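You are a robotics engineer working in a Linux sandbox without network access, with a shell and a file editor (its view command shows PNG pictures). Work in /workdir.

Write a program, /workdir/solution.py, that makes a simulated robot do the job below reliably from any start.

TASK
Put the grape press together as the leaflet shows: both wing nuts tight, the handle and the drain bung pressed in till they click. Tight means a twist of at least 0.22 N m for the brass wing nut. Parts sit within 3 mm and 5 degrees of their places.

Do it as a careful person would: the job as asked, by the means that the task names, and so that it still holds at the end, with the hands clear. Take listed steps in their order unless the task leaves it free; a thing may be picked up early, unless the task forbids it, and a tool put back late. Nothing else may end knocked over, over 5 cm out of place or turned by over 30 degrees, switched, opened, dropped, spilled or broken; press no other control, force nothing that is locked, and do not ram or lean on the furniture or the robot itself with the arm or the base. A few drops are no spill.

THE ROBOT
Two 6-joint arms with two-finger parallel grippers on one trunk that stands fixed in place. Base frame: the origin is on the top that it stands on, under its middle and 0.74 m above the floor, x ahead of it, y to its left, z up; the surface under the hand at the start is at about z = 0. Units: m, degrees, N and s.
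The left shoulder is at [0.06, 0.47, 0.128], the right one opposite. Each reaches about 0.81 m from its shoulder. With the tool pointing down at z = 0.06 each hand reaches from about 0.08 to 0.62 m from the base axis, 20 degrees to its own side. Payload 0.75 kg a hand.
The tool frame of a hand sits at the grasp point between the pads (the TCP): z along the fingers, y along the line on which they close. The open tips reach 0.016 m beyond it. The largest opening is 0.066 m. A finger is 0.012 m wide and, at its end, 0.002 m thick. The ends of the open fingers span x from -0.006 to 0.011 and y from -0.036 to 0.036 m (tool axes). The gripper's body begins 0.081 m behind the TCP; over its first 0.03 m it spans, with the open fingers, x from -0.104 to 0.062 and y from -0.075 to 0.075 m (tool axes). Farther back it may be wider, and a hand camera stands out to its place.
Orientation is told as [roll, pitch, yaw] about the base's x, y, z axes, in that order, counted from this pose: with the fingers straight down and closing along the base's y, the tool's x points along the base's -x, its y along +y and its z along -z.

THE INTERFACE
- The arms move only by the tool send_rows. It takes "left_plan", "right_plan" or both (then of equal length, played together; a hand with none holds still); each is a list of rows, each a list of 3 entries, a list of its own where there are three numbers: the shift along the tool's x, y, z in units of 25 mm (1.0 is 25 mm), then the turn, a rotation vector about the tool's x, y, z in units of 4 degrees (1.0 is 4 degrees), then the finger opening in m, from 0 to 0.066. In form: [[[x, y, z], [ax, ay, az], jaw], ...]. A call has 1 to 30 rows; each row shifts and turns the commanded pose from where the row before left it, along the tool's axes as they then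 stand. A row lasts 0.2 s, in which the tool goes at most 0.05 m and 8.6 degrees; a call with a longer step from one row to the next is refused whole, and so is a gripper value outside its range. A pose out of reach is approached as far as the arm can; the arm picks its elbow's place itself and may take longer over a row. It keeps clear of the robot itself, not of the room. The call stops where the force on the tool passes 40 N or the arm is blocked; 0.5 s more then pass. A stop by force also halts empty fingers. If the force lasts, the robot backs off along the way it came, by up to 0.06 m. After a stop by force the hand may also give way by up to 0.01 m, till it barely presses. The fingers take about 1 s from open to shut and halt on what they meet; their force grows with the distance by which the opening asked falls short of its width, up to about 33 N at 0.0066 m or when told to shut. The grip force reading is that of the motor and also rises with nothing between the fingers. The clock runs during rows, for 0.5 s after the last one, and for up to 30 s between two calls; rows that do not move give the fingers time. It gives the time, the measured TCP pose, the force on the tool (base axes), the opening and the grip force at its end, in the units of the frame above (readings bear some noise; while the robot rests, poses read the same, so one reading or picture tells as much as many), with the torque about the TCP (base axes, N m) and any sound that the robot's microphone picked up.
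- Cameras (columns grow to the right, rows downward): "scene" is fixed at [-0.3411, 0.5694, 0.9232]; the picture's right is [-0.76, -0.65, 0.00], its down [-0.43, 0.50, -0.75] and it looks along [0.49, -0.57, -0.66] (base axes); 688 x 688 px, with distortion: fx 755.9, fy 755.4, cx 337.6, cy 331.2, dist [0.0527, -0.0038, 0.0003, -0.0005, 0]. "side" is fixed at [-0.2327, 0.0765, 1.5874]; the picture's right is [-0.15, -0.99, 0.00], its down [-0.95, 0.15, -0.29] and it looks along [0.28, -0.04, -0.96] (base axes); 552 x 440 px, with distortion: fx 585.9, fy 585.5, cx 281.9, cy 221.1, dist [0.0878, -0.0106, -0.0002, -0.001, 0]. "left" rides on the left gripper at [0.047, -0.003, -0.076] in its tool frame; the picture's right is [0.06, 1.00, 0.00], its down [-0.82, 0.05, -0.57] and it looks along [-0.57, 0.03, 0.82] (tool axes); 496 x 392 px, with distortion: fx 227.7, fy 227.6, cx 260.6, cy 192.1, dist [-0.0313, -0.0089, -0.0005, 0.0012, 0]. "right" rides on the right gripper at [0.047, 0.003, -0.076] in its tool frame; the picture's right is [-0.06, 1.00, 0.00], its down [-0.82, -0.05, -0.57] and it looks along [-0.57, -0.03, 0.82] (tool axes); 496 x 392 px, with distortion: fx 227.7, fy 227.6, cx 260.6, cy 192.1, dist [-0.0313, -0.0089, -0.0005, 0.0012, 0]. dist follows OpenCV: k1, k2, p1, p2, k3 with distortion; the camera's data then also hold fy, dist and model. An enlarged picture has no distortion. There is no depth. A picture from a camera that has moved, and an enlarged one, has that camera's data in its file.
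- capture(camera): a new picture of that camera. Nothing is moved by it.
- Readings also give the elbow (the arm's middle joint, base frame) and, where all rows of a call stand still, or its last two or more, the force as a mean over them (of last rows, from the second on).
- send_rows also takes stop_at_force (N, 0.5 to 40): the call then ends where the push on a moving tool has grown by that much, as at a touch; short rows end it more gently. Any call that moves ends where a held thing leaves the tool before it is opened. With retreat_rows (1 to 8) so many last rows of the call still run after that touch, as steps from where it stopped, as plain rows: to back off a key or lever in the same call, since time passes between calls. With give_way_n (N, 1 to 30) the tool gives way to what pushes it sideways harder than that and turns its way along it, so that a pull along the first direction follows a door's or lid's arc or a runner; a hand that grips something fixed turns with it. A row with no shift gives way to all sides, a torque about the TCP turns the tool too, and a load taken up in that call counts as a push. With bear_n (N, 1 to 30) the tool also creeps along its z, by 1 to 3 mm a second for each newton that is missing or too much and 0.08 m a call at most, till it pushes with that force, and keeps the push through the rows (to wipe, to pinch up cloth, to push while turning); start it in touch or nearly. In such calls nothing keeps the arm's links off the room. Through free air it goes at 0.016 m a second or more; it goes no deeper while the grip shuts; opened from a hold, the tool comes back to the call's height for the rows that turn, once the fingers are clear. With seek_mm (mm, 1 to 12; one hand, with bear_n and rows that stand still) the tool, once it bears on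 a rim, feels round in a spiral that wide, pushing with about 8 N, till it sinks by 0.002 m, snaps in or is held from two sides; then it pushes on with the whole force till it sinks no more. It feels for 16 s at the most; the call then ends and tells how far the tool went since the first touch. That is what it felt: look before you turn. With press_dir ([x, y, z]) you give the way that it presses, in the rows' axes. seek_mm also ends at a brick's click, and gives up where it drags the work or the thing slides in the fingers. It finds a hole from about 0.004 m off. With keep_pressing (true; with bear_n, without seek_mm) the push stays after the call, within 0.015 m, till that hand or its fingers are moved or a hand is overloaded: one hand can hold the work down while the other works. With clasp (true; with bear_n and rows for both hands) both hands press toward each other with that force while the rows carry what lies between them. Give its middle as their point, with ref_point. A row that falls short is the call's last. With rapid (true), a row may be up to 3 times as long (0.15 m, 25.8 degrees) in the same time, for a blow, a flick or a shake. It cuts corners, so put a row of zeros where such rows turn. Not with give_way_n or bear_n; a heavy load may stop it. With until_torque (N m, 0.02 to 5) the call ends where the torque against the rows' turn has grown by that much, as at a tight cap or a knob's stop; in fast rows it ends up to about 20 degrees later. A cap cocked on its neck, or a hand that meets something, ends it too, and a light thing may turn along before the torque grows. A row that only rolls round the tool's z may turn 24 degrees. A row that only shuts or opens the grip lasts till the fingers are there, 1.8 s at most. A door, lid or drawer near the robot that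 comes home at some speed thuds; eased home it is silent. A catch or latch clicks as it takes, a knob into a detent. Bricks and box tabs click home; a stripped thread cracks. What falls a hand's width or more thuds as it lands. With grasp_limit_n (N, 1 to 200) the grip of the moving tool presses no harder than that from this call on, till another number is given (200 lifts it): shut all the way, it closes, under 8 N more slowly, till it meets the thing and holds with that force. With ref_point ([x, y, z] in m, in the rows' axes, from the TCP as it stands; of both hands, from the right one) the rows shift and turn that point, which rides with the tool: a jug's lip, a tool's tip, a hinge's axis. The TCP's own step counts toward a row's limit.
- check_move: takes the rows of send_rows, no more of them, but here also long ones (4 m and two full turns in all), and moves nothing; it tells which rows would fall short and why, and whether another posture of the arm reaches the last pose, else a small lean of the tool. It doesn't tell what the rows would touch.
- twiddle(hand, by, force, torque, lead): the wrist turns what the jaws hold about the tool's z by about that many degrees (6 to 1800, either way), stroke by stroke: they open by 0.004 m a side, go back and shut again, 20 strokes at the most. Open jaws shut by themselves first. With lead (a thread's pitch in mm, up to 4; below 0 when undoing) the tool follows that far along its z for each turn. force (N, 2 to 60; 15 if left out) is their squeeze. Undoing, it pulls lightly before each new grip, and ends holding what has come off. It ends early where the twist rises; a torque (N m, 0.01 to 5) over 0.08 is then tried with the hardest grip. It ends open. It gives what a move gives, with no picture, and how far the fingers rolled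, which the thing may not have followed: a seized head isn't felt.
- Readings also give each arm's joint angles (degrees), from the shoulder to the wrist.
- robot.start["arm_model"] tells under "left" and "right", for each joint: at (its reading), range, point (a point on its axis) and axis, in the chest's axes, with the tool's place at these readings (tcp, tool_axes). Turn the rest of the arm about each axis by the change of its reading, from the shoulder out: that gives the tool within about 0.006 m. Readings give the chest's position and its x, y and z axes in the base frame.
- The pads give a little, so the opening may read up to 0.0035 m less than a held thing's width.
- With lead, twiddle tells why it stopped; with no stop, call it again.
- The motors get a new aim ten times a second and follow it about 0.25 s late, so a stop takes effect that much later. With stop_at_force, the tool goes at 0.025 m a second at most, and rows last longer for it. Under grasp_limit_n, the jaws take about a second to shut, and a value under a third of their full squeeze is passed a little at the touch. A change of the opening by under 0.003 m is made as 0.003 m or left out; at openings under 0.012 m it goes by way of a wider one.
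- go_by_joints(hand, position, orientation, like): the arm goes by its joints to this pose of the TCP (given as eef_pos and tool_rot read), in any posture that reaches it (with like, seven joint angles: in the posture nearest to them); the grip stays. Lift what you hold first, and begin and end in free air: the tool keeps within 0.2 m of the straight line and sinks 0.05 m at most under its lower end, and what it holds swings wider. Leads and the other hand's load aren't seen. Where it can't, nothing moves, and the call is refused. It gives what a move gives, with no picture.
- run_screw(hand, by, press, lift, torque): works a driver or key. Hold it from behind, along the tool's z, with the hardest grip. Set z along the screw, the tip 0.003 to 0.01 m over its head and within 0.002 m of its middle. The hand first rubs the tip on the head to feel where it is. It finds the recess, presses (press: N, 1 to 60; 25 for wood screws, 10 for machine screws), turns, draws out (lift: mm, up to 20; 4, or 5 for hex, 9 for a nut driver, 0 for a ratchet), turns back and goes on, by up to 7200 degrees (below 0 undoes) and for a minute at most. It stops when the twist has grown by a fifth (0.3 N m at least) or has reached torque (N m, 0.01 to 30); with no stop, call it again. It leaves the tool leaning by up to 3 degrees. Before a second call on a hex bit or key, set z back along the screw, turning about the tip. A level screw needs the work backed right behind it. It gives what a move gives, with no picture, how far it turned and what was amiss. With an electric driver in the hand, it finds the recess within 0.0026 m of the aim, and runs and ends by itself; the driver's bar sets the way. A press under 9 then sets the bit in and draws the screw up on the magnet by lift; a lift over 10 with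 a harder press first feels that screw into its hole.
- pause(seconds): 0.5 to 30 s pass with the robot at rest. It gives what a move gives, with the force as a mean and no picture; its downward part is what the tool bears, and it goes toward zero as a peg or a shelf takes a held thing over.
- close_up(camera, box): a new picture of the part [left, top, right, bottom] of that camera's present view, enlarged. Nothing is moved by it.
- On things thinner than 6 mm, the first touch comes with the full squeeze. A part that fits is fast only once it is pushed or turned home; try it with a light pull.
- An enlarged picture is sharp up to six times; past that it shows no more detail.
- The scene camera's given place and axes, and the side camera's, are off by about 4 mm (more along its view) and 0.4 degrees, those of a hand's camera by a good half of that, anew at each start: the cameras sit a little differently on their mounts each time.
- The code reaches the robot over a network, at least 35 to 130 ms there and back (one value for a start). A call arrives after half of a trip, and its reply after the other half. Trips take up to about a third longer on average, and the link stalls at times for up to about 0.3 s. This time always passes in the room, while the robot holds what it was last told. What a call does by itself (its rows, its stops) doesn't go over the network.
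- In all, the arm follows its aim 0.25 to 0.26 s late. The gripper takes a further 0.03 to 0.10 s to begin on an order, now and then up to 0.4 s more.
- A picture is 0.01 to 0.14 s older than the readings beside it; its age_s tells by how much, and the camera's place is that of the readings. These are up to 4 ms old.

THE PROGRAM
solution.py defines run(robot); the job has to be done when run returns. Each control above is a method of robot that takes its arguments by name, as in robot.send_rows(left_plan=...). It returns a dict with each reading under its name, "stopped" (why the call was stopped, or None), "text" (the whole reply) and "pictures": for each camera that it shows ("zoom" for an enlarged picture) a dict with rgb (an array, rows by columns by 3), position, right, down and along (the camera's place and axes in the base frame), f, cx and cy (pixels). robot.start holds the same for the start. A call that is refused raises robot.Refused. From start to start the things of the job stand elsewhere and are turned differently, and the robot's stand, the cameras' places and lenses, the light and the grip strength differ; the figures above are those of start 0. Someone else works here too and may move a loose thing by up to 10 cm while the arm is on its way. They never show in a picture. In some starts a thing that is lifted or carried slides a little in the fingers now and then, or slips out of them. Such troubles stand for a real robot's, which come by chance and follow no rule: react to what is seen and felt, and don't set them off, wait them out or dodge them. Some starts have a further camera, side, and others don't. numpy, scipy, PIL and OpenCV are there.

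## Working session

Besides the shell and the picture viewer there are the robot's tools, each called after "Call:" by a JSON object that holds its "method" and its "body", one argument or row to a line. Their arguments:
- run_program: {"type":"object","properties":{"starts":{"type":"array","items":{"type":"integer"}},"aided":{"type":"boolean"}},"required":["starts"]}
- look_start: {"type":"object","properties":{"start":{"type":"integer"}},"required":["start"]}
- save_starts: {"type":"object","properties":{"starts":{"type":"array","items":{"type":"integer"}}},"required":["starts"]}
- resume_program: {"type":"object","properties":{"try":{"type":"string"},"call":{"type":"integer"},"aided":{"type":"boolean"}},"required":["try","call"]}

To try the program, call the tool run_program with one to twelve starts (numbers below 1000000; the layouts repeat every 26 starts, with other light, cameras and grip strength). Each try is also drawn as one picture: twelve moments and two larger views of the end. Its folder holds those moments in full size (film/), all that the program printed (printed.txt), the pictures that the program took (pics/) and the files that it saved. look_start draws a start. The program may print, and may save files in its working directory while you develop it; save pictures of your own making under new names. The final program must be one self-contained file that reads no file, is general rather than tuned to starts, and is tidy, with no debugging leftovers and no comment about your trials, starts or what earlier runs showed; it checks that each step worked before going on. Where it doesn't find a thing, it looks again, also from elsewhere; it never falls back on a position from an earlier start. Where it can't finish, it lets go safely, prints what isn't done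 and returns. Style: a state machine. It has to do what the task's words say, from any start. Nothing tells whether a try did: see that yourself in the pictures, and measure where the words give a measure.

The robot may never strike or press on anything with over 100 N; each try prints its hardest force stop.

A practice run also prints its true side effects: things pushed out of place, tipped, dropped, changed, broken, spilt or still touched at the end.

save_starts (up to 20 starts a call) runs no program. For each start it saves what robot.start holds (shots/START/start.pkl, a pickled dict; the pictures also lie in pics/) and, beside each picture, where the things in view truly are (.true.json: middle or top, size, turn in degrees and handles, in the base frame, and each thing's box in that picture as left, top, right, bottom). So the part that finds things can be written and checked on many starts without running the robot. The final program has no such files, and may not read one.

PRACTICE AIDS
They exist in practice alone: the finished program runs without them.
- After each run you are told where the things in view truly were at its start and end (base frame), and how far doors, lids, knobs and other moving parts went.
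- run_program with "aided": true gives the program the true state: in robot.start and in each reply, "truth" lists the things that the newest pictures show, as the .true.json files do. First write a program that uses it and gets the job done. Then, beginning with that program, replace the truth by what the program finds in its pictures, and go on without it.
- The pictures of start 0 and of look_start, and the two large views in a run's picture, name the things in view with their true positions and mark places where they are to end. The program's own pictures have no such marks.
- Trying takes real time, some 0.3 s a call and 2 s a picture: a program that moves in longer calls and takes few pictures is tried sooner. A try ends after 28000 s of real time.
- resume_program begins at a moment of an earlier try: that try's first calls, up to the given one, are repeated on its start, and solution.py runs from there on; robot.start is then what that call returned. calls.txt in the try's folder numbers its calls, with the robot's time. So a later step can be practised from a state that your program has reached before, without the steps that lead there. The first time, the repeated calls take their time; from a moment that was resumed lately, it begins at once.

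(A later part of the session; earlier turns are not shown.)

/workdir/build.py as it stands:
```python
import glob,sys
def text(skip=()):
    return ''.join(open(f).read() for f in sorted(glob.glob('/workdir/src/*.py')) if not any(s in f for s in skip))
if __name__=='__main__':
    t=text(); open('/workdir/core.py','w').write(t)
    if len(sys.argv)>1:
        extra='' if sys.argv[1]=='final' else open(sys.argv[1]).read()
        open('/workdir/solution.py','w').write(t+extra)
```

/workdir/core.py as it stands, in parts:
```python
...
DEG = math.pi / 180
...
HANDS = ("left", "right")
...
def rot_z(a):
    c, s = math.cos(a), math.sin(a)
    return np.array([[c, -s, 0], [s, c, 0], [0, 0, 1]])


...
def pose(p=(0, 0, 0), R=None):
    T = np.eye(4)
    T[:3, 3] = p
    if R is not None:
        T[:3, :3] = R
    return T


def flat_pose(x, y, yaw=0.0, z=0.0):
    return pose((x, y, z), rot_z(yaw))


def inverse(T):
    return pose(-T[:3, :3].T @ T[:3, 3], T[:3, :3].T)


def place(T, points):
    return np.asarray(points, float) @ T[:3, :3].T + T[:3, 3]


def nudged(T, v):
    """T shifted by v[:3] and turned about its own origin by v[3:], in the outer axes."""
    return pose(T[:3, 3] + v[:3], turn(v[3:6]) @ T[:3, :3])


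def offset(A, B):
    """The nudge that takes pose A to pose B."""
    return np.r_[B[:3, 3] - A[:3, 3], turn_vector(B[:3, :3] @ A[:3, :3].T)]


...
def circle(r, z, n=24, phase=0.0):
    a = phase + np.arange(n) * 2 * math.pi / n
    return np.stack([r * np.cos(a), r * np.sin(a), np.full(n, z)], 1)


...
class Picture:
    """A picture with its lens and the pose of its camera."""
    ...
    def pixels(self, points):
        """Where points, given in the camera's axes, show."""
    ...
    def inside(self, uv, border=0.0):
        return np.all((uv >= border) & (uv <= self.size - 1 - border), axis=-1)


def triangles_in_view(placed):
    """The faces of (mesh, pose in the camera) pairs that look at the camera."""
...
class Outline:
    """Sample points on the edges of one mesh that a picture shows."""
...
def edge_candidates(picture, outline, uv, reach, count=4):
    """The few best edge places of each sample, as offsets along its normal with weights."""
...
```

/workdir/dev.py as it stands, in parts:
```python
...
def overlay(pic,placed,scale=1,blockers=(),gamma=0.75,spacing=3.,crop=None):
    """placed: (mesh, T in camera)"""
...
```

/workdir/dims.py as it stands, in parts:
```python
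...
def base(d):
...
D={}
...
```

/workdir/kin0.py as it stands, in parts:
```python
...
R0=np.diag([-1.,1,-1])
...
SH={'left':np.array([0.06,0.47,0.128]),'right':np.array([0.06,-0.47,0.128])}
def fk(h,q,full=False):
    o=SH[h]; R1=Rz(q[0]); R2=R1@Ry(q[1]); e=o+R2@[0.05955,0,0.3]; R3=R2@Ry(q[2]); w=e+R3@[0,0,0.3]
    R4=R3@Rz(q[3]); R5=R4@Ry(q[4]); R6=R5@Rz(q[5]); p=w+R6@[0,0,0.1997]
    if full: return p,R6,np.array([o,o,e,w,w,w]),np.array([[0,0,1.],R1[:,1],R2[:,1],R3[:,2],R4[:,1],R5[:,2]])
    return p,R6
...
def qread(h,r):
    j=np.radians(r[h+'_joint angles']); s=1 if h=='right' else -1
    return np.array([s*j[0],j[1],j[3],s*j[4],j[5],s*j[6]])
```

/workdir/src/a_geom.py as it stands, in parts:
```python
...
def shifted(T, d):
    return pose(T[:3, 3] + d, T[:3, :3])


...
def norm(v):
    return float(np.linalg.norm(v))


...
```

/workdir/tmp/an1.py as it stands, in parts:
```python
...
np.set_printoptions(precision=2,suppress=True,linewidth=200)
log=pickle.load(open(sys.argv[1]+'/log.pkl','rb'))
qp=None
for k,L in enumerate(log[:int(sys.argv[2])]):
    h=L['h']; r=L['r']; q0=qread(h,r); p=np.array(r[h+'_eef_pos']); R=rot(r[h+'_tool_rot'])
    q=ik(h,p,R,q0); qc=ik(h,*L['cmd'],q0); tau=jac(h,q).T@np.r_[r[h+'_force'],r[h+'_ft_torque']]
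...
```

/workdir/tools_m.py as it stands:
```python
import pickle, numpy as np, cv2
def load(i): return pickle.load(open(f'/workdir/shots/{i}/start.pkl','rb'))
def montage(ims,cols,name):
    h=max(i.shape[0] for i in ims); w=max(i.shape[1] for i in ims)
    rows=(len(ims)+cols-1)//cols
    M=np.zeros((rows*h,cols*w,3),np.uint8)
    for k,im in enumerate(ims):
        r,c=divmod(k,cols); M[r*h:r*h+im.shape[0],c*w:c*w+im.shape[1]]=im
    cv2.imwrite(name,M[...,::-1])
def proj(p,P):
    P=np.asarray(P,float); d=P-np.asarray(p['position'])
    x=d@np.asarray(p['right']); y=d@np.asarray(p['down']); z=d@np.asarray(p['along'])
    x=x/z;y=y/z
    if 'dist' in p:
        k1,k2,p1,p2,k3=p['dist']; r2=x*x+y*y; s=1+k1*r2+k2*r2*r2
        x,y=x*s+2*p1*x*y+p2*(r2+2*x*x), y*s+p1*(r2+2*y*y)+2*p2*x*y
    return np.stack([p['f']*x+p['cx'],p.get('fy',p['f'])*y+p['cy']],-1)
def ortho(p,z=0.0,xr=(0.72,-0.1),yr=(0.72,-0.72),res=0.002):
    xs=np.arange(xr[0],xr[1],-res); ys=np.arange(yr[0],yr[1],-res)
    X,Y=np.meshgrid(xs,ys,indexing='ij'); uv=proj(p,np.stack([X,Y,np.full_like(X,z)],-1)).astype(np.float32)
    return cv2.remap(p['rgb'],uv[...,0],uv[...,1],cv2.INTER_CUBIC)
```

View /workdir/tmp/a.png

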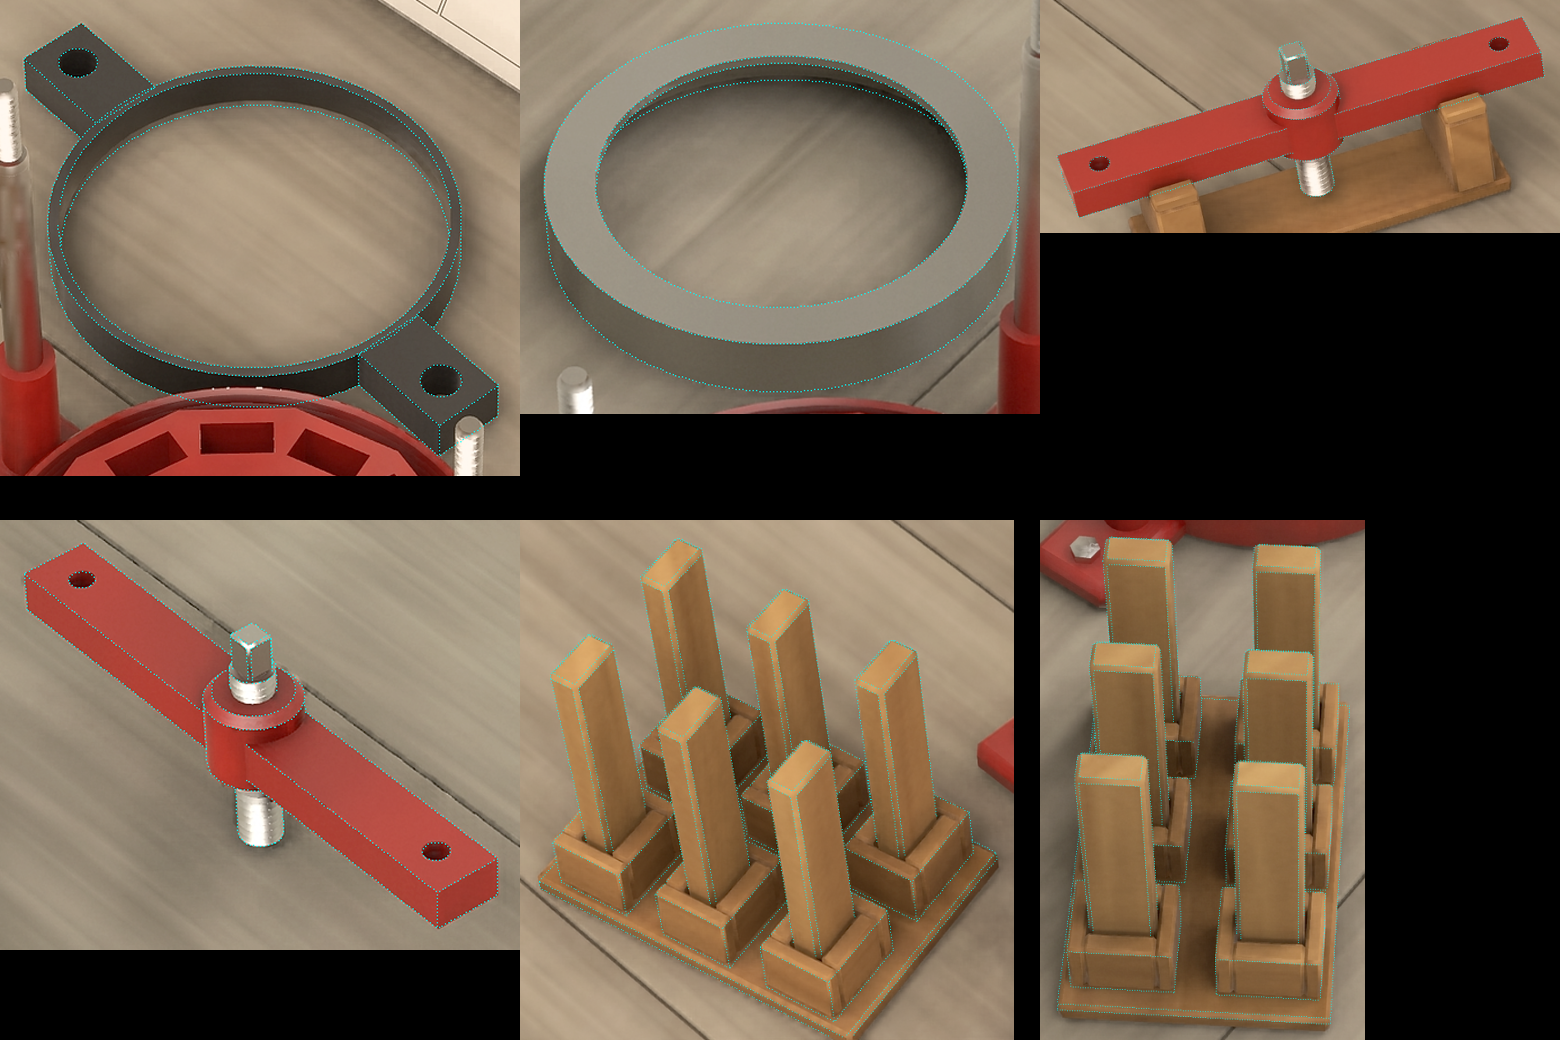

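```bash
cd /workdir
cat >> dims.py <<'E'
D['base']=dict(R=81.5,Ri=79,hR=21,hg=8,R12=72.8,h=31,st=12.1,sw=23.2,sr=58,sp1=122,spw=32,spz0=0,sph=22.5,dr=5.1,dx=106,fw=37,f1=130.6,fh=14,r0=9.7,h0=62.8,r1=6,h1=160,r2=4,h2=189,py=94)
E
cat > tmp/f2.py <<'E'
import sys; sys.path.insert(0,'/workdir')
from dev import *; from dims import *; from kin0 import *
m=base(D['base']); TB=flat_pose(.29,-.1)
def fitcam(pic,C,sigs,pr):
    x=np.zeros(6)
    f=lambda x: inverse(nudged(C,x))@TB
    for i,sg in enumerate(sigs):
        T=f(x); o=Outline(pic,m,T,triangles_in_view([(m,T)]),spacing=2.5,limit=900)
        uv=pic.pixels(place(T,o.points)); c,w=edge_candidates(pic,o,uv,int(max(3,2.5*sg)))
        u=np.round(uv).astype(int); w=w*pic.free[u[:,1],u[:,0]][:,None]
        J=np.stack([((pic.pixels(place(f(x+1e-5*e),o.points))-uv)*o.normal).sum(1)/1e-5 for e in np.eye(6)],1)
        dx=np.zeros(6)
        for it in range(8):
            r=c-(J@dx)[:,None]; p=w*np.exp(-.5*(r/sg)**2); p/=p.sum(1,keepdims=True)+0.15; W=p.sum(1); t=(p*c).sum(1)
            H=J.T@(J*W[:,None])/(4*sg**2)+np.diag(1/pr**2); dx=np.linalg.solve(H,J.T@t/(4*sg**2)-x/pr**2)
        x+=dx
    return nudged(C,x),W.sum(),W.sum()/max(1,pic.free[u[:,1],u[:,0]].sum()),np.linalg.inv(H)
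out=[]
for run in sys.argv[1:]:
  log=[L for L in pickle.load(open(run+'/log.pkl','rb')) if 'pic' in L]; ims=[]
  for h in HANDS:
    mx=np.max([L['pic']['rgb'].max(2) for L in log if L['h']==h],0); free=cv2.erode((mx>110).astype(np.uint8),np.ones((9,9)))
    for L in log:
        if L['h']!=h: continue
        pic=Picture(L['pic']); pic.free=free; C=pic.camera
        red=((pic.log[...,0]-pic.log[...,1])>0.6).astype(np.float32)
        pts=np.vstack([circle(r,.03,24) for r in(.01,.025,.04,.07)]); neg=circle(.1,.01,24); best=[]
        for a in np.arange(-8,8.1,.7):
            for b in np.arange(-8,8.1,.7):
                C2=nudged(C,np.r_[0,0,0,a*DEG,b*DEG,0]); s=0
                for P,sg in((pts,1),(neg,-3)):
                    u=pic.pixels(place(inverse(C2)@TB,P)); u=np.round(u[pic.inside(u)]).astype(int); s+=sg*((red[u[:,1],u[:,0]]-.5)*free[u[:,1],u[:,0]]).sum()
                best.append((s,a,b))
        s,a,b=max(best); res=[]
        for yw in(-4,0,4):
            C2=nudged(C,np.r_[0,0,0,a*DEG,b*DEG,0]); G=TB@pose(R=rot_z(yw*DEG))@inverse(TB)
            res.append(fitcam(pic,G@C2,(4,3,2,2,1.5,1,.7,.5),np.r_[[.015]*3,[.05]*3]))
        C3,n,fr,cov=max(res,key=lambda r:r[1])
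        r=L['r']; Tt=pose(r[h+'_eef_pos'],rot(r[h+'_tool_rot'])); X=inverse(Tt)@C; d=offset(Tt,C3@inverse(X))
        q=ik(h,Tt[:3,3],Tt[:3,:3],qread(h,r))
        out.append(dict(run=run,h=h,q=q,Cread=C,C=C3,cov=cov,n=n,fr=fr,r=r,X=X))
        if run==sys.argv[1]: print(h[0],(q/DEG).round(0),'n %d %.2f'%(n,fr),(d[:3]*1e3).round(1),(d[3:]/DEG).round(1),'sd',(np.sqrt(np.diag(cov))[3:]/DEG).max().round(2))
        ims.append(overlay(pic,[(m,inverse(C3)@TB)]))
pickle.dump(out,open('tmp/cams.pkl','wb'))
E
time python3 tmp/f2.py runs/005_start26 runs/005_start0
```

```text
l [-61.  42.  18.   1. 126. -10.] n 362 0.56 [-7.2 -3.5  1.3] [-3.1  2.3 -1. ] sd 0.09
l [-65.  43.  17.   3. 126. -21.] n 346 0.56 [-8.6 -3.3  2.9] [-2.9  1.8 -1.5] sd 0.11
l [-63.  44.  16.   2. 125.  -6.] n 441 0.56 [-7.4 -3.6  3.5] [-3.2  2.  -1.3] sd 0.08
l [-63.  45.  15.   1. 125.  -9.] n 406 0.54 [-6.9 -3.9  3.4] [-3.1  2.1 -1.4] sd 0.09
l [-59.  37.  32.   5. 105.  69.] n 486 0.54 [-9.  -3.7  0.8] [-3.4  2.1 -1.2] sd 0.08
l [-63.  35.  35.  16. 108.  21.] n 160 0.28 [12.  -2.2 -0.6] [ 0.4  8.6 -3.8] sd 0.4
l [-58.  27.  50.  13.  95.  21.] n 283 0.53 [-8.1 -1.8  0.9] [-3.6  2.  -0.9] sd 0.3
l [-66.  27.  47.   8. 101. -31.] n 394 0.55 [-10.5  -1.9   2.4] [-3.2  1.9 -0.7] sd 0.1
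l [-66.  27.  51.   4.  99. -90.] n 468 0.56 [-10.2  -0.9   2.3] [-3.1  2.1 -0.3] sd 0.08
l [-62.  45.  14.  11. 125.  23.] n 406 0.56 [-7.  -4.7  1. ] [-3.2  1.8 -1.6] sd 0.09
l [-62.  45.  14.  10. 124.   6.] n 360 0.53 [-5.7 -5.4  1.4] [-3.   1.8 -1.7] sd 0.09
l [-57.  40.  26.   0. 120.  83.] n 330 0.52 [-14.3  -8.3   4.7] [-2.2  1.  -0.9] sd 0.11
l [-60.  43.  17.   6. 125.  53.] n 489 0.55 [-8.1 -2.2 -1.9] [-3.8  2.2 -1.2] sd 0.09
l [-58.  45.  15.  -5. 124.  51.] n 454 0.55 [-7.1 -3.8  2.7] [-3.9  1.8 -1.3] sd 0.08
l [-52.  33.  38.  -4. 114. 103.] n 209 0.31 [20.5 -4.5 29.6] [-1.3 12.8 -0.9] sd 0.19
l [-55.  44.  16.  -6. 125. 129.] n 477 0.53 [-12.8  -0.9  -1. ] [-3.9  1.4 -0.9] sd 0.08
l [-56.  35.  36.  -1. 125. 110.] n 177 0.23 [-10.3 -15.9   9.7] [-5.   8.8 -0.4] sd 0.12
l [-59.  33.  40.  13. 110.  82.] n 341 0.54 [-10.5  -1.5  -2.1] [-3.7  2.  -0.8] sd 0.09
l [-54.  12.  70.  -3. 100.  -6.] n 235 0.51 [-9.  -2.2  3.6] [-3.7  1.5 -0.7] sd 0.15
l [-53.  31.  39.   4. 122. 118.] n 313 0.54 [-11.3  -4.    1.8] [-3.1  1.3 -1.6] sd 0.2
l [-55.  32.  39.  -2. 122.  51.] n 392 0.54 [-10.7  -1.9  -0.8] [-4.1  1.7 -0.6] sd 0.1
l [-56.  35.  33.  -1. 126.  67.] n 144 0.23 [11.2 -4.1 11.9] [-7.1 -0.7  2.3] sd 0.13
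r [ 65.  15.  66.   0. 107.   6.] n 537 0.60 [-1.   4.6  1.2] [-2.5 -5.3  2.1] sd 0.08
r [53. -2. 86.  4. 95.  7.] n 454 0.57 [ 8.3 -5.6 -2.3] [-1.7 -3.4  3.1] sd 0.09
r [61.  5. 81. -4. 98. -6.] n 516 0.59 [0.4 3.9 4.2] [-3.1 -5.1  2.9] sd 0.07
r [59.  5. 82. -6. 93. 16.] n 424 0.59 [6.5 1.  4.1] [-2.5 -3.6  3.3] sd 0.08
r [ 52.  18.  63.  -5. 106. -96.] n 380 0.58 [-5.5  2.2  1.6] [-3.8 -5.3  2. ] sd 0.14
r [ 50.  24.  51.   6. 106. -93.] n 494 0.55 [-4.1  3.7 -2.4] [-4.  -4.6  1.6] sd 0.08
r [ 49.   3.  82.  -1.  90. -87.] n 531 0.60 [-2.3  1.3  1.8] [-4.1 -4.9  2.4] sd 0.08
r [ 47.  18.  62.   3. 101. -76.] n 483 0.58 [-2.6  2.9  0.7] [-4.3 -4.2  2.1] sd 0.07
r [ 57.  17.  66.  -8.  97. -50.] n 426 0.55 [-2.4  4.   3.9] [-3.6 -4.8  2.3] sd 0.08
r [ 50.  17.  61.   3.  96. -63.] n 454 0.55 [-3.8  3.2  0.5] [-4.2 -4.8  1.8] sd 0.07
r [61.  7. 76. -5. 91.  6.] n 504 0.59 [-2.2  2.6  4.4] [-2.8 -5.6  2.3] sd 0.23
r [ 63.  24.  55.  -2. 106.  41.] n 489 0.58 [-1.   4.5  3.4] [-2.6 -4.8  1.8] sd 0.13
r [50. -0. 85.  6. 96. -7.] n 525 0.62 [ 0.5 -0.2  0.1] [-3.5 -4.7  2.6] sd 0.07
r [ 50.  18.  58.  -6. 110. -86.] n 505 0.57 [-4.4  3.7  4. ] [-4.1 -4.7  1.4] sd 0.09
r [58.  2. 87. -2. 84. 50.] n 513 0.59 [0.4 3.2 4. ] [-3.2 -5.3  2.9] sd 0.07
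r [60. -5. 95. -1. 85. 33.] n 446 0.62 [0.8 2.3 3.8] [-3.  -5.5  3. ] sd 0.12
r [ 66.  11.  69.  -6. 104.  19.] n 519 0.61 [-0.9  5.5  3.5] [-2.7 -5.3  1.9] sd 0.08
r [51.  9. 75.  6. 99.  5.] n 445 0.57 [ 1.1  1.4 -0.2] [-3.3 -4.3  2.7] sd 0.07
r [64. -5. 95.  0. 82. 58.] n 471 0.60 [0.7 3.  2.8] [-2.7 -5.8  3.1] sd 0.2
r [ 50.   6.  77.   6.  97. -56.] n 509 0.57 [-0.4 -6.  -4.6] [-1.9 -4.6  2.3] sd 0.06
r [ 54.  10.  73.   1. 103.   2.] n 468 0.58 [0.3 1.6 0.4] [-3.  -4.7  2.4] sd 0.08
r [67.  1. 88. -8. 91. 31.] n 460 0.61 [1.1 5.  5.7] [-2.5 -5.4  2.9] sd 0.08
real	0m27.795s
user	0m27.838s
sys	0m0.140s
```

```bash
cd /workdir; cat > tmp/f3.py <<'E'
import sys; sys.path.insert(0,'/workdir')
from dev import *; from kin0 import *
from scipy.optimize import least_squares
out=pickle.load(open('tmp/cams.pkl','rb'))
for run in sorted(set(o['run'] for o in out)):
  for h in HANDS:
    O=[o for o in out if o['run']==run and o['h']==h and o['fr']>0.47 and o['n']>250]
    X=O[0]['X']; X=nudged(X,np.mean([offset(X,o['X']) for o in O],0))
    for o in O:
        Tt=o['Cread']@inverse(X); o['q']=ik(h,Tt[:3,3],Tt[:3,:3],o['q']); o['W']=np.linalg.cholesky(np.linalg.inv(o['cov']+np.diag([1e-8]*3+[1e-7]*3))).T
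    def pred(x,o):
        p,R=fk(h,o['q']+x[:6]); return shifted(pose(p,R)@nudged(X,x[6:12]),np.r_[x[12:14],0])
    def res(x): return np.concatenate([o['W']@offset(o['C'],pred(x,o)) for o in O]+[x[6:9]/.002,x[9:12]/.005,x[12:14]/.001])
    s=least_squares(res,np.zeros(14),loss='cauchy',f_scale=2,x_scale=.01)
    print(run,h,len(O),'dq',s.x[:6]/DEG,'cam',s.x[6:9]*1e3,s.x[9:12]/DEG,'base',s.x[12:]*1e3)
    E=[]
    for o in O:
        # residual as tool pose error
        e=offset(pred(s.x,o)@inverse(X),o['C']@inverse(X)); dq=np.linalg.solve(jac(h,o['q']),e); E.append(np.r_[e[:3]*1e3,e[3:]/DEG])
        if '26' in run and h=='right': print('  ',(o['q']/DEG).round(0),E[-1].round(1),'dq',(dq/DEG).round(1))
    print('  median abs',np.median(np.abs(E),0))
E
python3 tmp/f3.py
```

```text
runs/005_start0 left 19 dq [ 1.37 -0.76  0.67 -3.53 -1.87  0.98] cam [-2.51 -0.65  3.4 ] [0.07 0.02 0.01] base [-9.96  1.28]
  median abs [0.51 0.71 1.13 0.34 0.13 0.1 ]
runs/005_start0 right 22 dq [ 2.    0.49 -0.56 -6.22 -0.02 -1.05] cam [-2.36 -0.47  1.83] [ 0.03 -0.37  0.01] base [-8.38  4.5 ]
  median abs [0.42 0.35 0.54 0.14 0.13 0.06]
runs/005_start26 left 17 dq [ 1.36 -1.23  1.36 -3.53 -2.12  0.86] cam [-1.65  0.91  1.94] [ 0.16 -0.09 -0.01] base [-11.71   0.15]
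  median abs [0.88 1.45 1.51 0.36 0.14 0.17]
runs/005_start26 right 22 dq [ 2.08  0.54 -0.55 -6.19  0.02 -1.06] cam [-1.21 -0.18 -2.16] [-0.2   0.14  0.  ] base [-7.79  3.14]
   [ 65.  15.  66.   0. 107.   5.] [ 0.   0.1 -0.5 -0.1 -0.   0. ] dq [ 0.   0.   0.  -0.1 -0.   0. ]
   [53. -2. 86.  4. 95.  7.] [ 7.  -6.6 -3.5  1.8  1.4  0.6] dq [-2.8 -0.7  1.6  2.3 -1.3 -3.3]
   [61.  5. 81. -4. 98. -6.] [-0.3  0.1  0.5 -0.1 -0.   0.1] dq [ 0.1  0.  -0.1 -0.1  0.1 -0.1]
   [59.  5. 82. -6. 93. 16.] [ 6.  -2.7 -0.7  0.7  1.5  0.5] dq [-1.8  0.2 -0.3  1.6 -0.  -2.3]
   [ 52.  18.  63.  -5. 106. -96.] [-2.6 -1.1 -1.8  0.2 -0.6 -0.2] dq [ 0.3 -1.1  1.9 -0.3 -1.4  0.6]
   [ 50.  24.  51.   5. 106. -93.] [ 0.2  0.7 -2.  -0.1  0.  -0. ] dq [ 0.   0.1  0.2 -0.  -0.2  0. ]
   [ 49.   3.  81.  -1.  90. -87.] [-0.9 -0.3 -1.   0.2 -0.2 -0.1] dq [ 0.1 -0.4  0.7 -0.  -0.6  0.2]
   [ 47.  18.  62.   3. 101. -76.] [ 0.4  0.5  0.1 -0.1  0.2  0.2] dq [-0.   0.3 -0.5  0.1  0.4 -0.2]
   [ 57.  17.  66.  -8.  97. -50.] [ 0.2 -0.6 -0.7  0.1  0.1 -0. ] dq [-0.1 -0.1  0.3  0.1 -0.2 -0.1]
   [ 50.  17.  61.   3.  95. -63.] [-0.4  0.3 -0.2 -0.2 -0.1 -0.1] dq [ 0.2  0.  -0.  -0.2  0.   0.2]
   [61.  7. 76. -5. 91.  6.] [-1.5 -1.4  0.2  0.3 -0.3 -0.1] dq [ 0.2 -0.7  0.9 -0.2 -0.6  0.3]
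   [ 63.  24.  55.  -3. 106.  41.] [ 1.2  0.   0.9  0.   0.3 -0. ] dq [-0.2  0.3 -0.7  0.3  0.5 -0.2]
   [50. -0. 85.  6. 96. -7.] [-0.4 -0.8 -0.4  0.4 -0.1  0. ] dq [-0.1 -0.4  0.6  0.2 -0.5 -0.2]
   [ 50.  18.  58.  -7. 110. -86.] [-1.   0.3  0.3 -0.1 -0.2 -0.1] dq [ 0.2 -0.2  0.2 -0.2 -0.1  0.3]
   [58.  2. 87. -2. 84. 50.] [-0.1  0.4  0.3 -0.1 -0.1 -0.1] dq [ 0.1  0.1 -0.1 -0.1  0.1  0.2]
   [60. -5. 95. -1. 85. 33.] [-1.1 -0.1  0.4  0.1 -0.2 -0.2] dq [ 0.3 -0.2  0.2 -0.2 -0.1  0.5]
   [ 66.  12.  69.  -6. 104.  19.] [-0.4  0.8 -0.7 -0.3 -0.1 -0.1] dq [ 0.2  0.3 -0.2 -0.2  0.2  0.3]
   [52.  9. 75.  6. 99.  5.] [ 1.3 -0.4 -0.4  0.4  0.4  0.2] dq [-0.4  0.1  0.   0.5 -0.1 -0.6]
   [64. -5. 95.  0. 82. 58.] [-1.   0.4 -0.2 -0.1 -0.2 -0.1] dq [ 0.3 -0.   0.1 -0.3 -0.1  0.5]
   [ 50.   6.  77.   6.  97. -56.] [ 0.7 -7.5 -4.7  2.1  0.2 -0. ] dq [-1.5 -2.3  4.   1.5 -3.1 -1.7]
   [ 54.  10.  73.   1. 103.   2.] [ 0.3 -1.  -1.2  0.4 -0.   0.2] dq [-0.2 -0.4  0.8  0.2 -0.7 -0.4]
   [67.  1. 88. -8. 91. 31.] [-0.2  0.1 -0.1 -0.   0.  -0.1] dq [ 0.   0.  -0.   0.   0.1  0.1]
  median abs [0.56 0.45 0.51 0.13 0.17 0.11]
```

```bash
cd /workdir
cat > solution.py <<'E'
import numpy as np, time, pickle, sys
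sys.path.insert(0,'/workdir')
from kin0 import *
from tools_m import proj
def rpy(R): return Ro.from_matrix(R@R0).as_euler('xyz',degrees=True).tolist()
LO=np.radians([-170,-95,8,-170,-100,-170]); HI=np.radians([170,65,150,170,122,170])
def run(robot):
    log=[]; rng=np.random.default_rng(1); Q={}; out={}
    y0={-0.3411:-.1,0.1251:0.,0.095:-.1,-0.2779:.1,-0.2193:-.1,-0.3413:0.}[round(float(robot.start['pictures']['scene']['position'][0]),4)]
    def rec(tag,h,r):
        log.append(dict(tag=tag,h=h,qc=Q[h].copy(),y0=y0,r={k:v for k,v in r.items() if k!='text'}))
        if r['stopped']: print(r['stopped'][:90]); jump(h,Q[h])
    def jump(h,q):
        p,R=fk(h,q); r=robot.go_by_joints(hand=h,position=p.tolist(),orientation=rpy(R)); Q[h]=np.array(q); rec('jump',h,r)
    def move(h,q,tag='move',jaw=0.066,sp=1.):
        n=1
        while True:
            Ts=[fk(h,Q[h]+(q-Q[h])*k/n) for k in range(n+1)]
            st=[(a[1].T@(b[0]-a[0]),np.degrees(Ro.from_matrix(a[1].T@b[1]).as_rotvec())) for a,b in zip(Ts,Ts[1:])]
            if all(np.linalg.norm(d)<.035*sp and np.linalg.norm(w)<8*sp for d,w in st): break
            n+=1
        rows=[[(d/.025).tolist(),(w/4).tolist(),jaw] for d,w in st]
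        for k in range(0,n,30):
            r=robot.send_rows(**{h+'_plan':rows[k:k+30]})
            if r['stopped']: break
        Q[h]=np.array(q); rec(tag,h,r); return r
    park={'left':np.radians([10,-20,90,0,110,0]),'right':np.radians([-10,-20,90,0,110,0])}
    for h in park: jump(h,park[h])
    B=np.array([0.3,y0,0.03])
    for h in park:
        k=0; az=np.arctan2(*(B-SH[h])[1::-1])
        while k<24:
            q=np.radians([np.degrees(az)+rng.uniform(-30,30),rng.uniform(-35,40),rng.uniform(25,130),rng.uniform(-45,45),rng.uniform(40,120),rng.uniform(-150,150)])
            p,R=fk(h,q); c=p+R@[.047,0,-.076]; v=R.T@(B-c); dist=np.linalg.norm(v); v/=dist
            hand=p+np.array([[0,0,0],[-.11,0,-.1],[.07,0,-.1],[0,.08,-.1],[0,-.08,-.1]])@R.T
            if dist>.33 or v@[-.2,0,.98]<.965 or hand[:,2].min()<.245 or p[0]<.12 or p[0]>.45 or R[2,2]>-.55: continue
            if min(fk(h,Q[h]+(q-Q[h])*s)[0][2] for s in np.linspace(0,1,9))<.24: continue
            move(h,q); move(h,q,'zero'); log[-1]['pic']=robot.capture(camera=h)['pictures'][h]; k+=1
            if k%8==0:
                for j in range(3): rec('pause',h,robot.pause(seconds=2.))
        move(h,park[h])
    if abs(robot.start['pictures']['scene']['position'][0]+0.2193)<1e-3:
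        s=robot.start['pictures']['side']
        for roll,jaw in((0,.066),(0,0.),(90,0.),(180,0.012)):
            q=np.radians([-30,-10,120,0,-20,roll]); move('left',q,jaw=jaw); r=move('left',q,jaw=jaw); r=robot.pause(seconds=1.5)
            p,R=fk('left',q); u=proj(s,p-R[:,2]*.09)
            out[roll,jaw]=(r,robot.close_up(camera='side',box=[int(u[0]-75),int(u[1]-60),int(u[0]+75),int(u[1]+60)])['pictures']['zoom'],robot.capture(camera='left')['pictures']['left'])
    pickle.dump(log,open('log.pkl','wb')); pickle.dump(out,open('grip.pkl','wb'))
E
```

```text
(no output)
```

Call:
{"method": "run_program", "body": {
  "starts": [8,1,9,4]
}}

```text
start 8: the program ran to its end; ended at 323 s after 191 calls; force stops 0; side effects: none; picture: runs/007_start8/film.png
truly, at the start (base frame, m): oak stave middle [0.127, 0.121, 0.066], turned -57.0 degrees; oak stave middle [0.171, 0.149, 0.066], turned -57.0 degrees; oak stave middle [0.152, 0.082, 0.066], turned -57.0 degrees; oak stave middle [0.196, 0.111, 0.066], turned -57.0 degrees; oak stave middle [0.178, 0.044, 0.066], turned -57.0 degrees; oak stave middle [0.221, 0.072, 0.066], turned -57.0 degrees; oak stave middle [0.204, -0.331, 0.066], turned -87.0 degrees; oak stave middle [0.256, -0.329, 0.066], turned -87.0 degrees; oak stave middle [0.206, -0.377, 0.066], turned -87.0 degrees; oak stave middle [0.258, -0.374, 0.066], turned -87.0 degrees; oak stave middle [0.209, -0.423, 0.066], turned -87.0 degrees; oak stave middle [0.261, -0.42, 0.066], turned -87.0 degrees; black eared hoop middle [0.406, 0.112, 0.008], turned -80.0 degrees; tinned top hoop middle [0.414, -0.235, 0.01], turned -79.0 degrees; press follower middle [0.47, -0.492, 0.042], turned 85.0 degrees; red press beam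 middle [0.319, 0.41, 0.044], turned 45.0 degrees
truly, at the end (base frame, m): oak stave middle [0.127, 0.121, 0.066], turned -57.0 degrees; oak stave middle [0.171, 0.149, 0.066], turned -57.0 degrees; oak stave middle [0.152, 0.082, 0.066], turned -57.0 degrees; oak stave middle [0.196, 0.111, 0.066], turned -57.0 degrees; oak stave middle [0.178, 0.044, 0.066], turned -57.0 degrees; oak stave middle [0.221, 0.072, 0.066], turned -57.0 degrees; oak stave middle [0.204, -0.331, 0.066], turned -87.0 degrees; oak stave middle [0.256, -0.329, 0.066], turned -87.0 degrees; oak stave middle [0.206, -0.377, 0.066], turned -87.0 degrees; oak stave middle [0.258, -0.374, 0.066], turned -87.0 degrees; oak stave middle [0.209, -0.423, 0.066], turned -87.0 degrees; oak stave middle [0.261, -0.42, 0.066], turned -87.0 degrees; black eared hoop middle [0.406, 0.112, 0.008], turned -80.0 degrees; tinned top hoop middle [0.414, -0.235, 0.01], turned -79.0 degrees; press follower middle [0.47, -0.492, 0.042], turned 85.0 degrees; red press beam middle [0.319, 0.41, 0.044], turned 45.0 degrees

start 1: the program ran to its end; ended at 271 s after 169 calls; force stops 0; side effects: none; picture: runs/007_start1/film.png
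truly, at the start (base frame, m): oak stave middle [0.187, 0.308, 0.066], turned -84.0 degrees; oak stave middle [0.239, 0.313, 0.066], turned -84.0 degrees; oak stave middle [0.192, 0.262, 0.066], turned -84.0 degrees; oak stave middle [0.244, 0.267, 0.066], turned -84.0 degrees; oak stave middle [0.197, 0.216, 0.066], turned -84.0 degrees; oak stave middle [0.249, 0.222, 0.066], turned -84.0 degrees; oak stave middle [0.218, -0.187, 0.066], turned -98.0 degrees; oak stave middle [0.269, -0.193, 0.066], turned -98.0 degrees; oak stave middle [0.212, -0.232, 0.066], turned -98.0 degrees; oak stave middle [0.263, -0.239, 0.066], turned -98.0 degrees; oak stave middle [0.206, -0.278, 0.066], turned -98.0 degrees; oak stave middle [0.257, -0.285, 0.066], turned -98.0 degrees; black eared hoop middle [0.394, 0.188, 0.008], turned -83.0 degrees; tinned top hoop middle [0.418, -0.279, 0.01], turned -63.0 degrees; press follower middle [0.235, -0.547, 0.042], turned 29.0 degrees; red press beam middle [0.513, 0.456, 0.044], turned -101.0 degrees
truly, at the end (base frame, m): oak stave middle [0.187, 0.308, 0.066], turned -84.0 degrees; oak stave middle [0.239, 0.313, 0.066], turned -84.0 degrees; oak stave middle [0.192, 0.262, 0.066], turned -84.0 degrees; oak stave middle [0.244, 0.267, 0.066], turned -84.0 degrees; oak stave middle [0.197, 0.216, 0.066], turned -84.0 degrees; oak stave middle [0.249, 0.222, 0.066], turned -84.0 degrees; oak stave middle [0.218, -0.187, 0.066], turned -98.0 degrees; oak stave middle [0.269, -0.193, 0.066], turned -98.0 degrees; oak stave middle [0.212, -0.232, 0.066], turned -98.0 degrees; oak stave middle [0.263, -0.239, 0.066], turned -98.0 degrees; oak stave middle [0.206, -0.278, 0.066], turned -98.0 degrees; oak stave middle [0.257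, -0.285, 0.066], turned -98.0 degrees; black eared hoop middle [0.394, 0.188, 0.008], turned -83.0 degrees; tinned top hoop middle [0.418, -0.279, 0.01], turned -63.0 degrees; press follower middle [0.235, -0.547, 0.042], turned 29.0 degrees; red press beam middle [0.513, 0.456, 0.044], turned -101.0 degrees

start 9: the program ran to its end; ended at 277 s after 168 calls; force stops 0; side effects: none; picture: runs/007_start9/film.png
truly, at the start (base frame, m): oak stave middle [0.211, 0.38, 0.066], turned -128.0 degrees; oak stave middle [0.252, 0.348, 0.066], turned -128.0 degrees; oak stave middle [0.183, 0.344, 0.066], turned -128.0 degrees; oak stave middle [0.224, 0.312, 0.066], turned -128.0 degrees; oak stave middle [0.154, 0.308, 0.066], turned -128.0 degrees; oak stave middle [0.195, 0.276, 0.066], turned -128.0 degrees; oak stave middle [0.231, -0.091, 0.066], turned -85.0 degrees; oak stave middle [0.283, -0.087, 0.066], turned -85.0 degrees; oak stave middle [0.235, -0.137, 0.066], turned -85.0 degrees; oak stave middle [0.287, -0.133, 0.066], turned -85.0 degrees; oak stave middle [0.239, -0.183, 0.066], turned -85.0 degrees; oak stave middle [0.291, -0.179, 0.066], turned -85.0 degrees; black eared hoop middle [0.398, 0.295, 0.008], turned 84.0 degrees; tinned top hoop middle [0.432, -0.198, 0.01], turned 178.0 degrees; press follower middle [0.483, -0.352, 0.042], turned -107.0 degrees; red press beam middle [0.396, 0.468, 0.044], turned -89.0 degrees
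truly, at the end (base frame, m): oak stave middle [0.211, 0.38, 0.066], turned -128.0 degrees; oak stave middle [0.252, 0.348, 0.066], turned -128.0 degrees; oak stave middle [0.183, 0.344, 0.066], turned -128.0 degrees; oak stave middle [0.224, 0.312, 0.066], turned -128.0 degrees; oak stave middle [0.154, 0.308, 0.066], turned -128.0 degrees; oak stave middle [0.195, 0.276, 0.066], turned -128.0 degrees; oak stave middle [0.231, -0.091, 0.066], turned -85.0 degrees; oak stave middle [0.283, -0.087, 0.066], turned -85.0 degrees; oak stave middle [0.235, -0.137, 0.066], turned -85.0 degrees; oak stave middle [0.287, -0.133, 0.066], turned -85.0 degrees; oak stave middle [0.239, -0.183, 0.066], turned -85.0 degrees; oak stave middle [0.291, -0.179, 0.066], turned -85.0 degrees; black eared hoop middle [0.398, 0.295, 0.008], turned 84.0 degrees; tinned top hoop middle [0.432, -0.198, 0.01], turned 178.0 degrees; press follower middle [0.483, -0.352, 0.042], turned -107.0 degrees; red press beam middle [0.396, 0.468, 0.044], turned -89.0 degrees

start 4: the program ran to its end; ended at 275 s after 169 calls; force stops 0; side effects: none; picture: runs/007_start4/film.png
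truly, at the start (base frame, m): oak stave middle [0.191, 0.203, 0.066], turned -94.0 degrees; oak stave middle [0.243, 0.199, 0.066], turned -94.0 degrees; oak stave middle [0.187, 0.157, 0.066], turned -94.0 degrees; oak stave middle [0.239, 0.153, 0.066], turned -94.0 degrees; oak stave middle [0.184, 0.111, 0.066], turned -94.0 degrees; oak stave middle [0.236, 0.107, 0.066], turned -94.0 degrees; oak stave middle [0.206, -0.203, 0.066], turned -92.0 degrees; oak stave middle [0.258, -0.205, 0.066], turned -92.0 degrees; oak stave middle [0.205, -0.249, 0.066], turned -92.0 degrees; oak stave middle [0.257, -0.251, 0.066], turned -92.0 degrees; oak stave middle [0.203, -0.295, 0.066], turned -92.0 degrees; oak stave middle [0.255, -0.297, 0.066], turned -92.0 degrees; black eared hoop middle [0.411, 0.115, 0.008], turned -82.0 degrees; tinned top hoop middle [0.398, -0.189, 0.01], turned -97.0 degrees; press follower middle [0.315, -0.401, 0.042], turned -87.0 degrees; red press beam middle [0.39, 0.488, 0.044], turned -154.0 degrees
truly, at the end (base frame, m): oak stave middle [0.191, 0.203, 0.066], turned -94.0 degrees; oak stave middle [0.243, 0.199, 0.066], turned -94.0 degrees; oak stave middle [0.187, 0.157, 0.066], turned -94.0 degrees; oak stave middle [0.239, 0.153, 0.066], turned -94.0 degrees; oak stave middle [0.184, 0.111, 0.066], turned -94.0 degrees; oak stave middle [0.236, 0.107, 0.066], turned -94.0 degrees; oak stave middle [0.206, -0.203, 0.066], turned -92.0 degrees; oak stave middle [0.258, -0.205, 0.066], turned -92.0 degrees; oak stave middle [0.205, -0.249, 0.066], turned -92.0 degrees; oak stave middle [0.257, -0.251, 0.066], turned -92.0 degrees; oak stave middle [0.203, -0.295, 0.066], turned -92.0 degrees; oak stave middle [0.255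, -0.297, 0.066], turned -92.0 degrees; black eared hoop middle [0.411, 0.115, 0.008], turned -82.0 degrees; tinned top hoop middle [0.398, -0.189, 0.01], turned -97.0 degrees; press follower middle [0.315, -0.401, 0.042], turned -87.0 degrees; red press beam middle [0.39, 0.488, 0.044], turned -154.0 degrees
```

```bash
cd /workdir; python3 -c "
from tools_m import *
o=pickle.load(open('runs/007_start8/grip.pkl','rb'))
g=lambda im:(255*(im/255.)**0.55).astype(np.uint8)
montage([g(v[1]['rgb']) for v in o.values()]+[g(v[2]['rgb']) for v in o.values()],4,'tmp/a.png')
"
```

```text
(no output)
```

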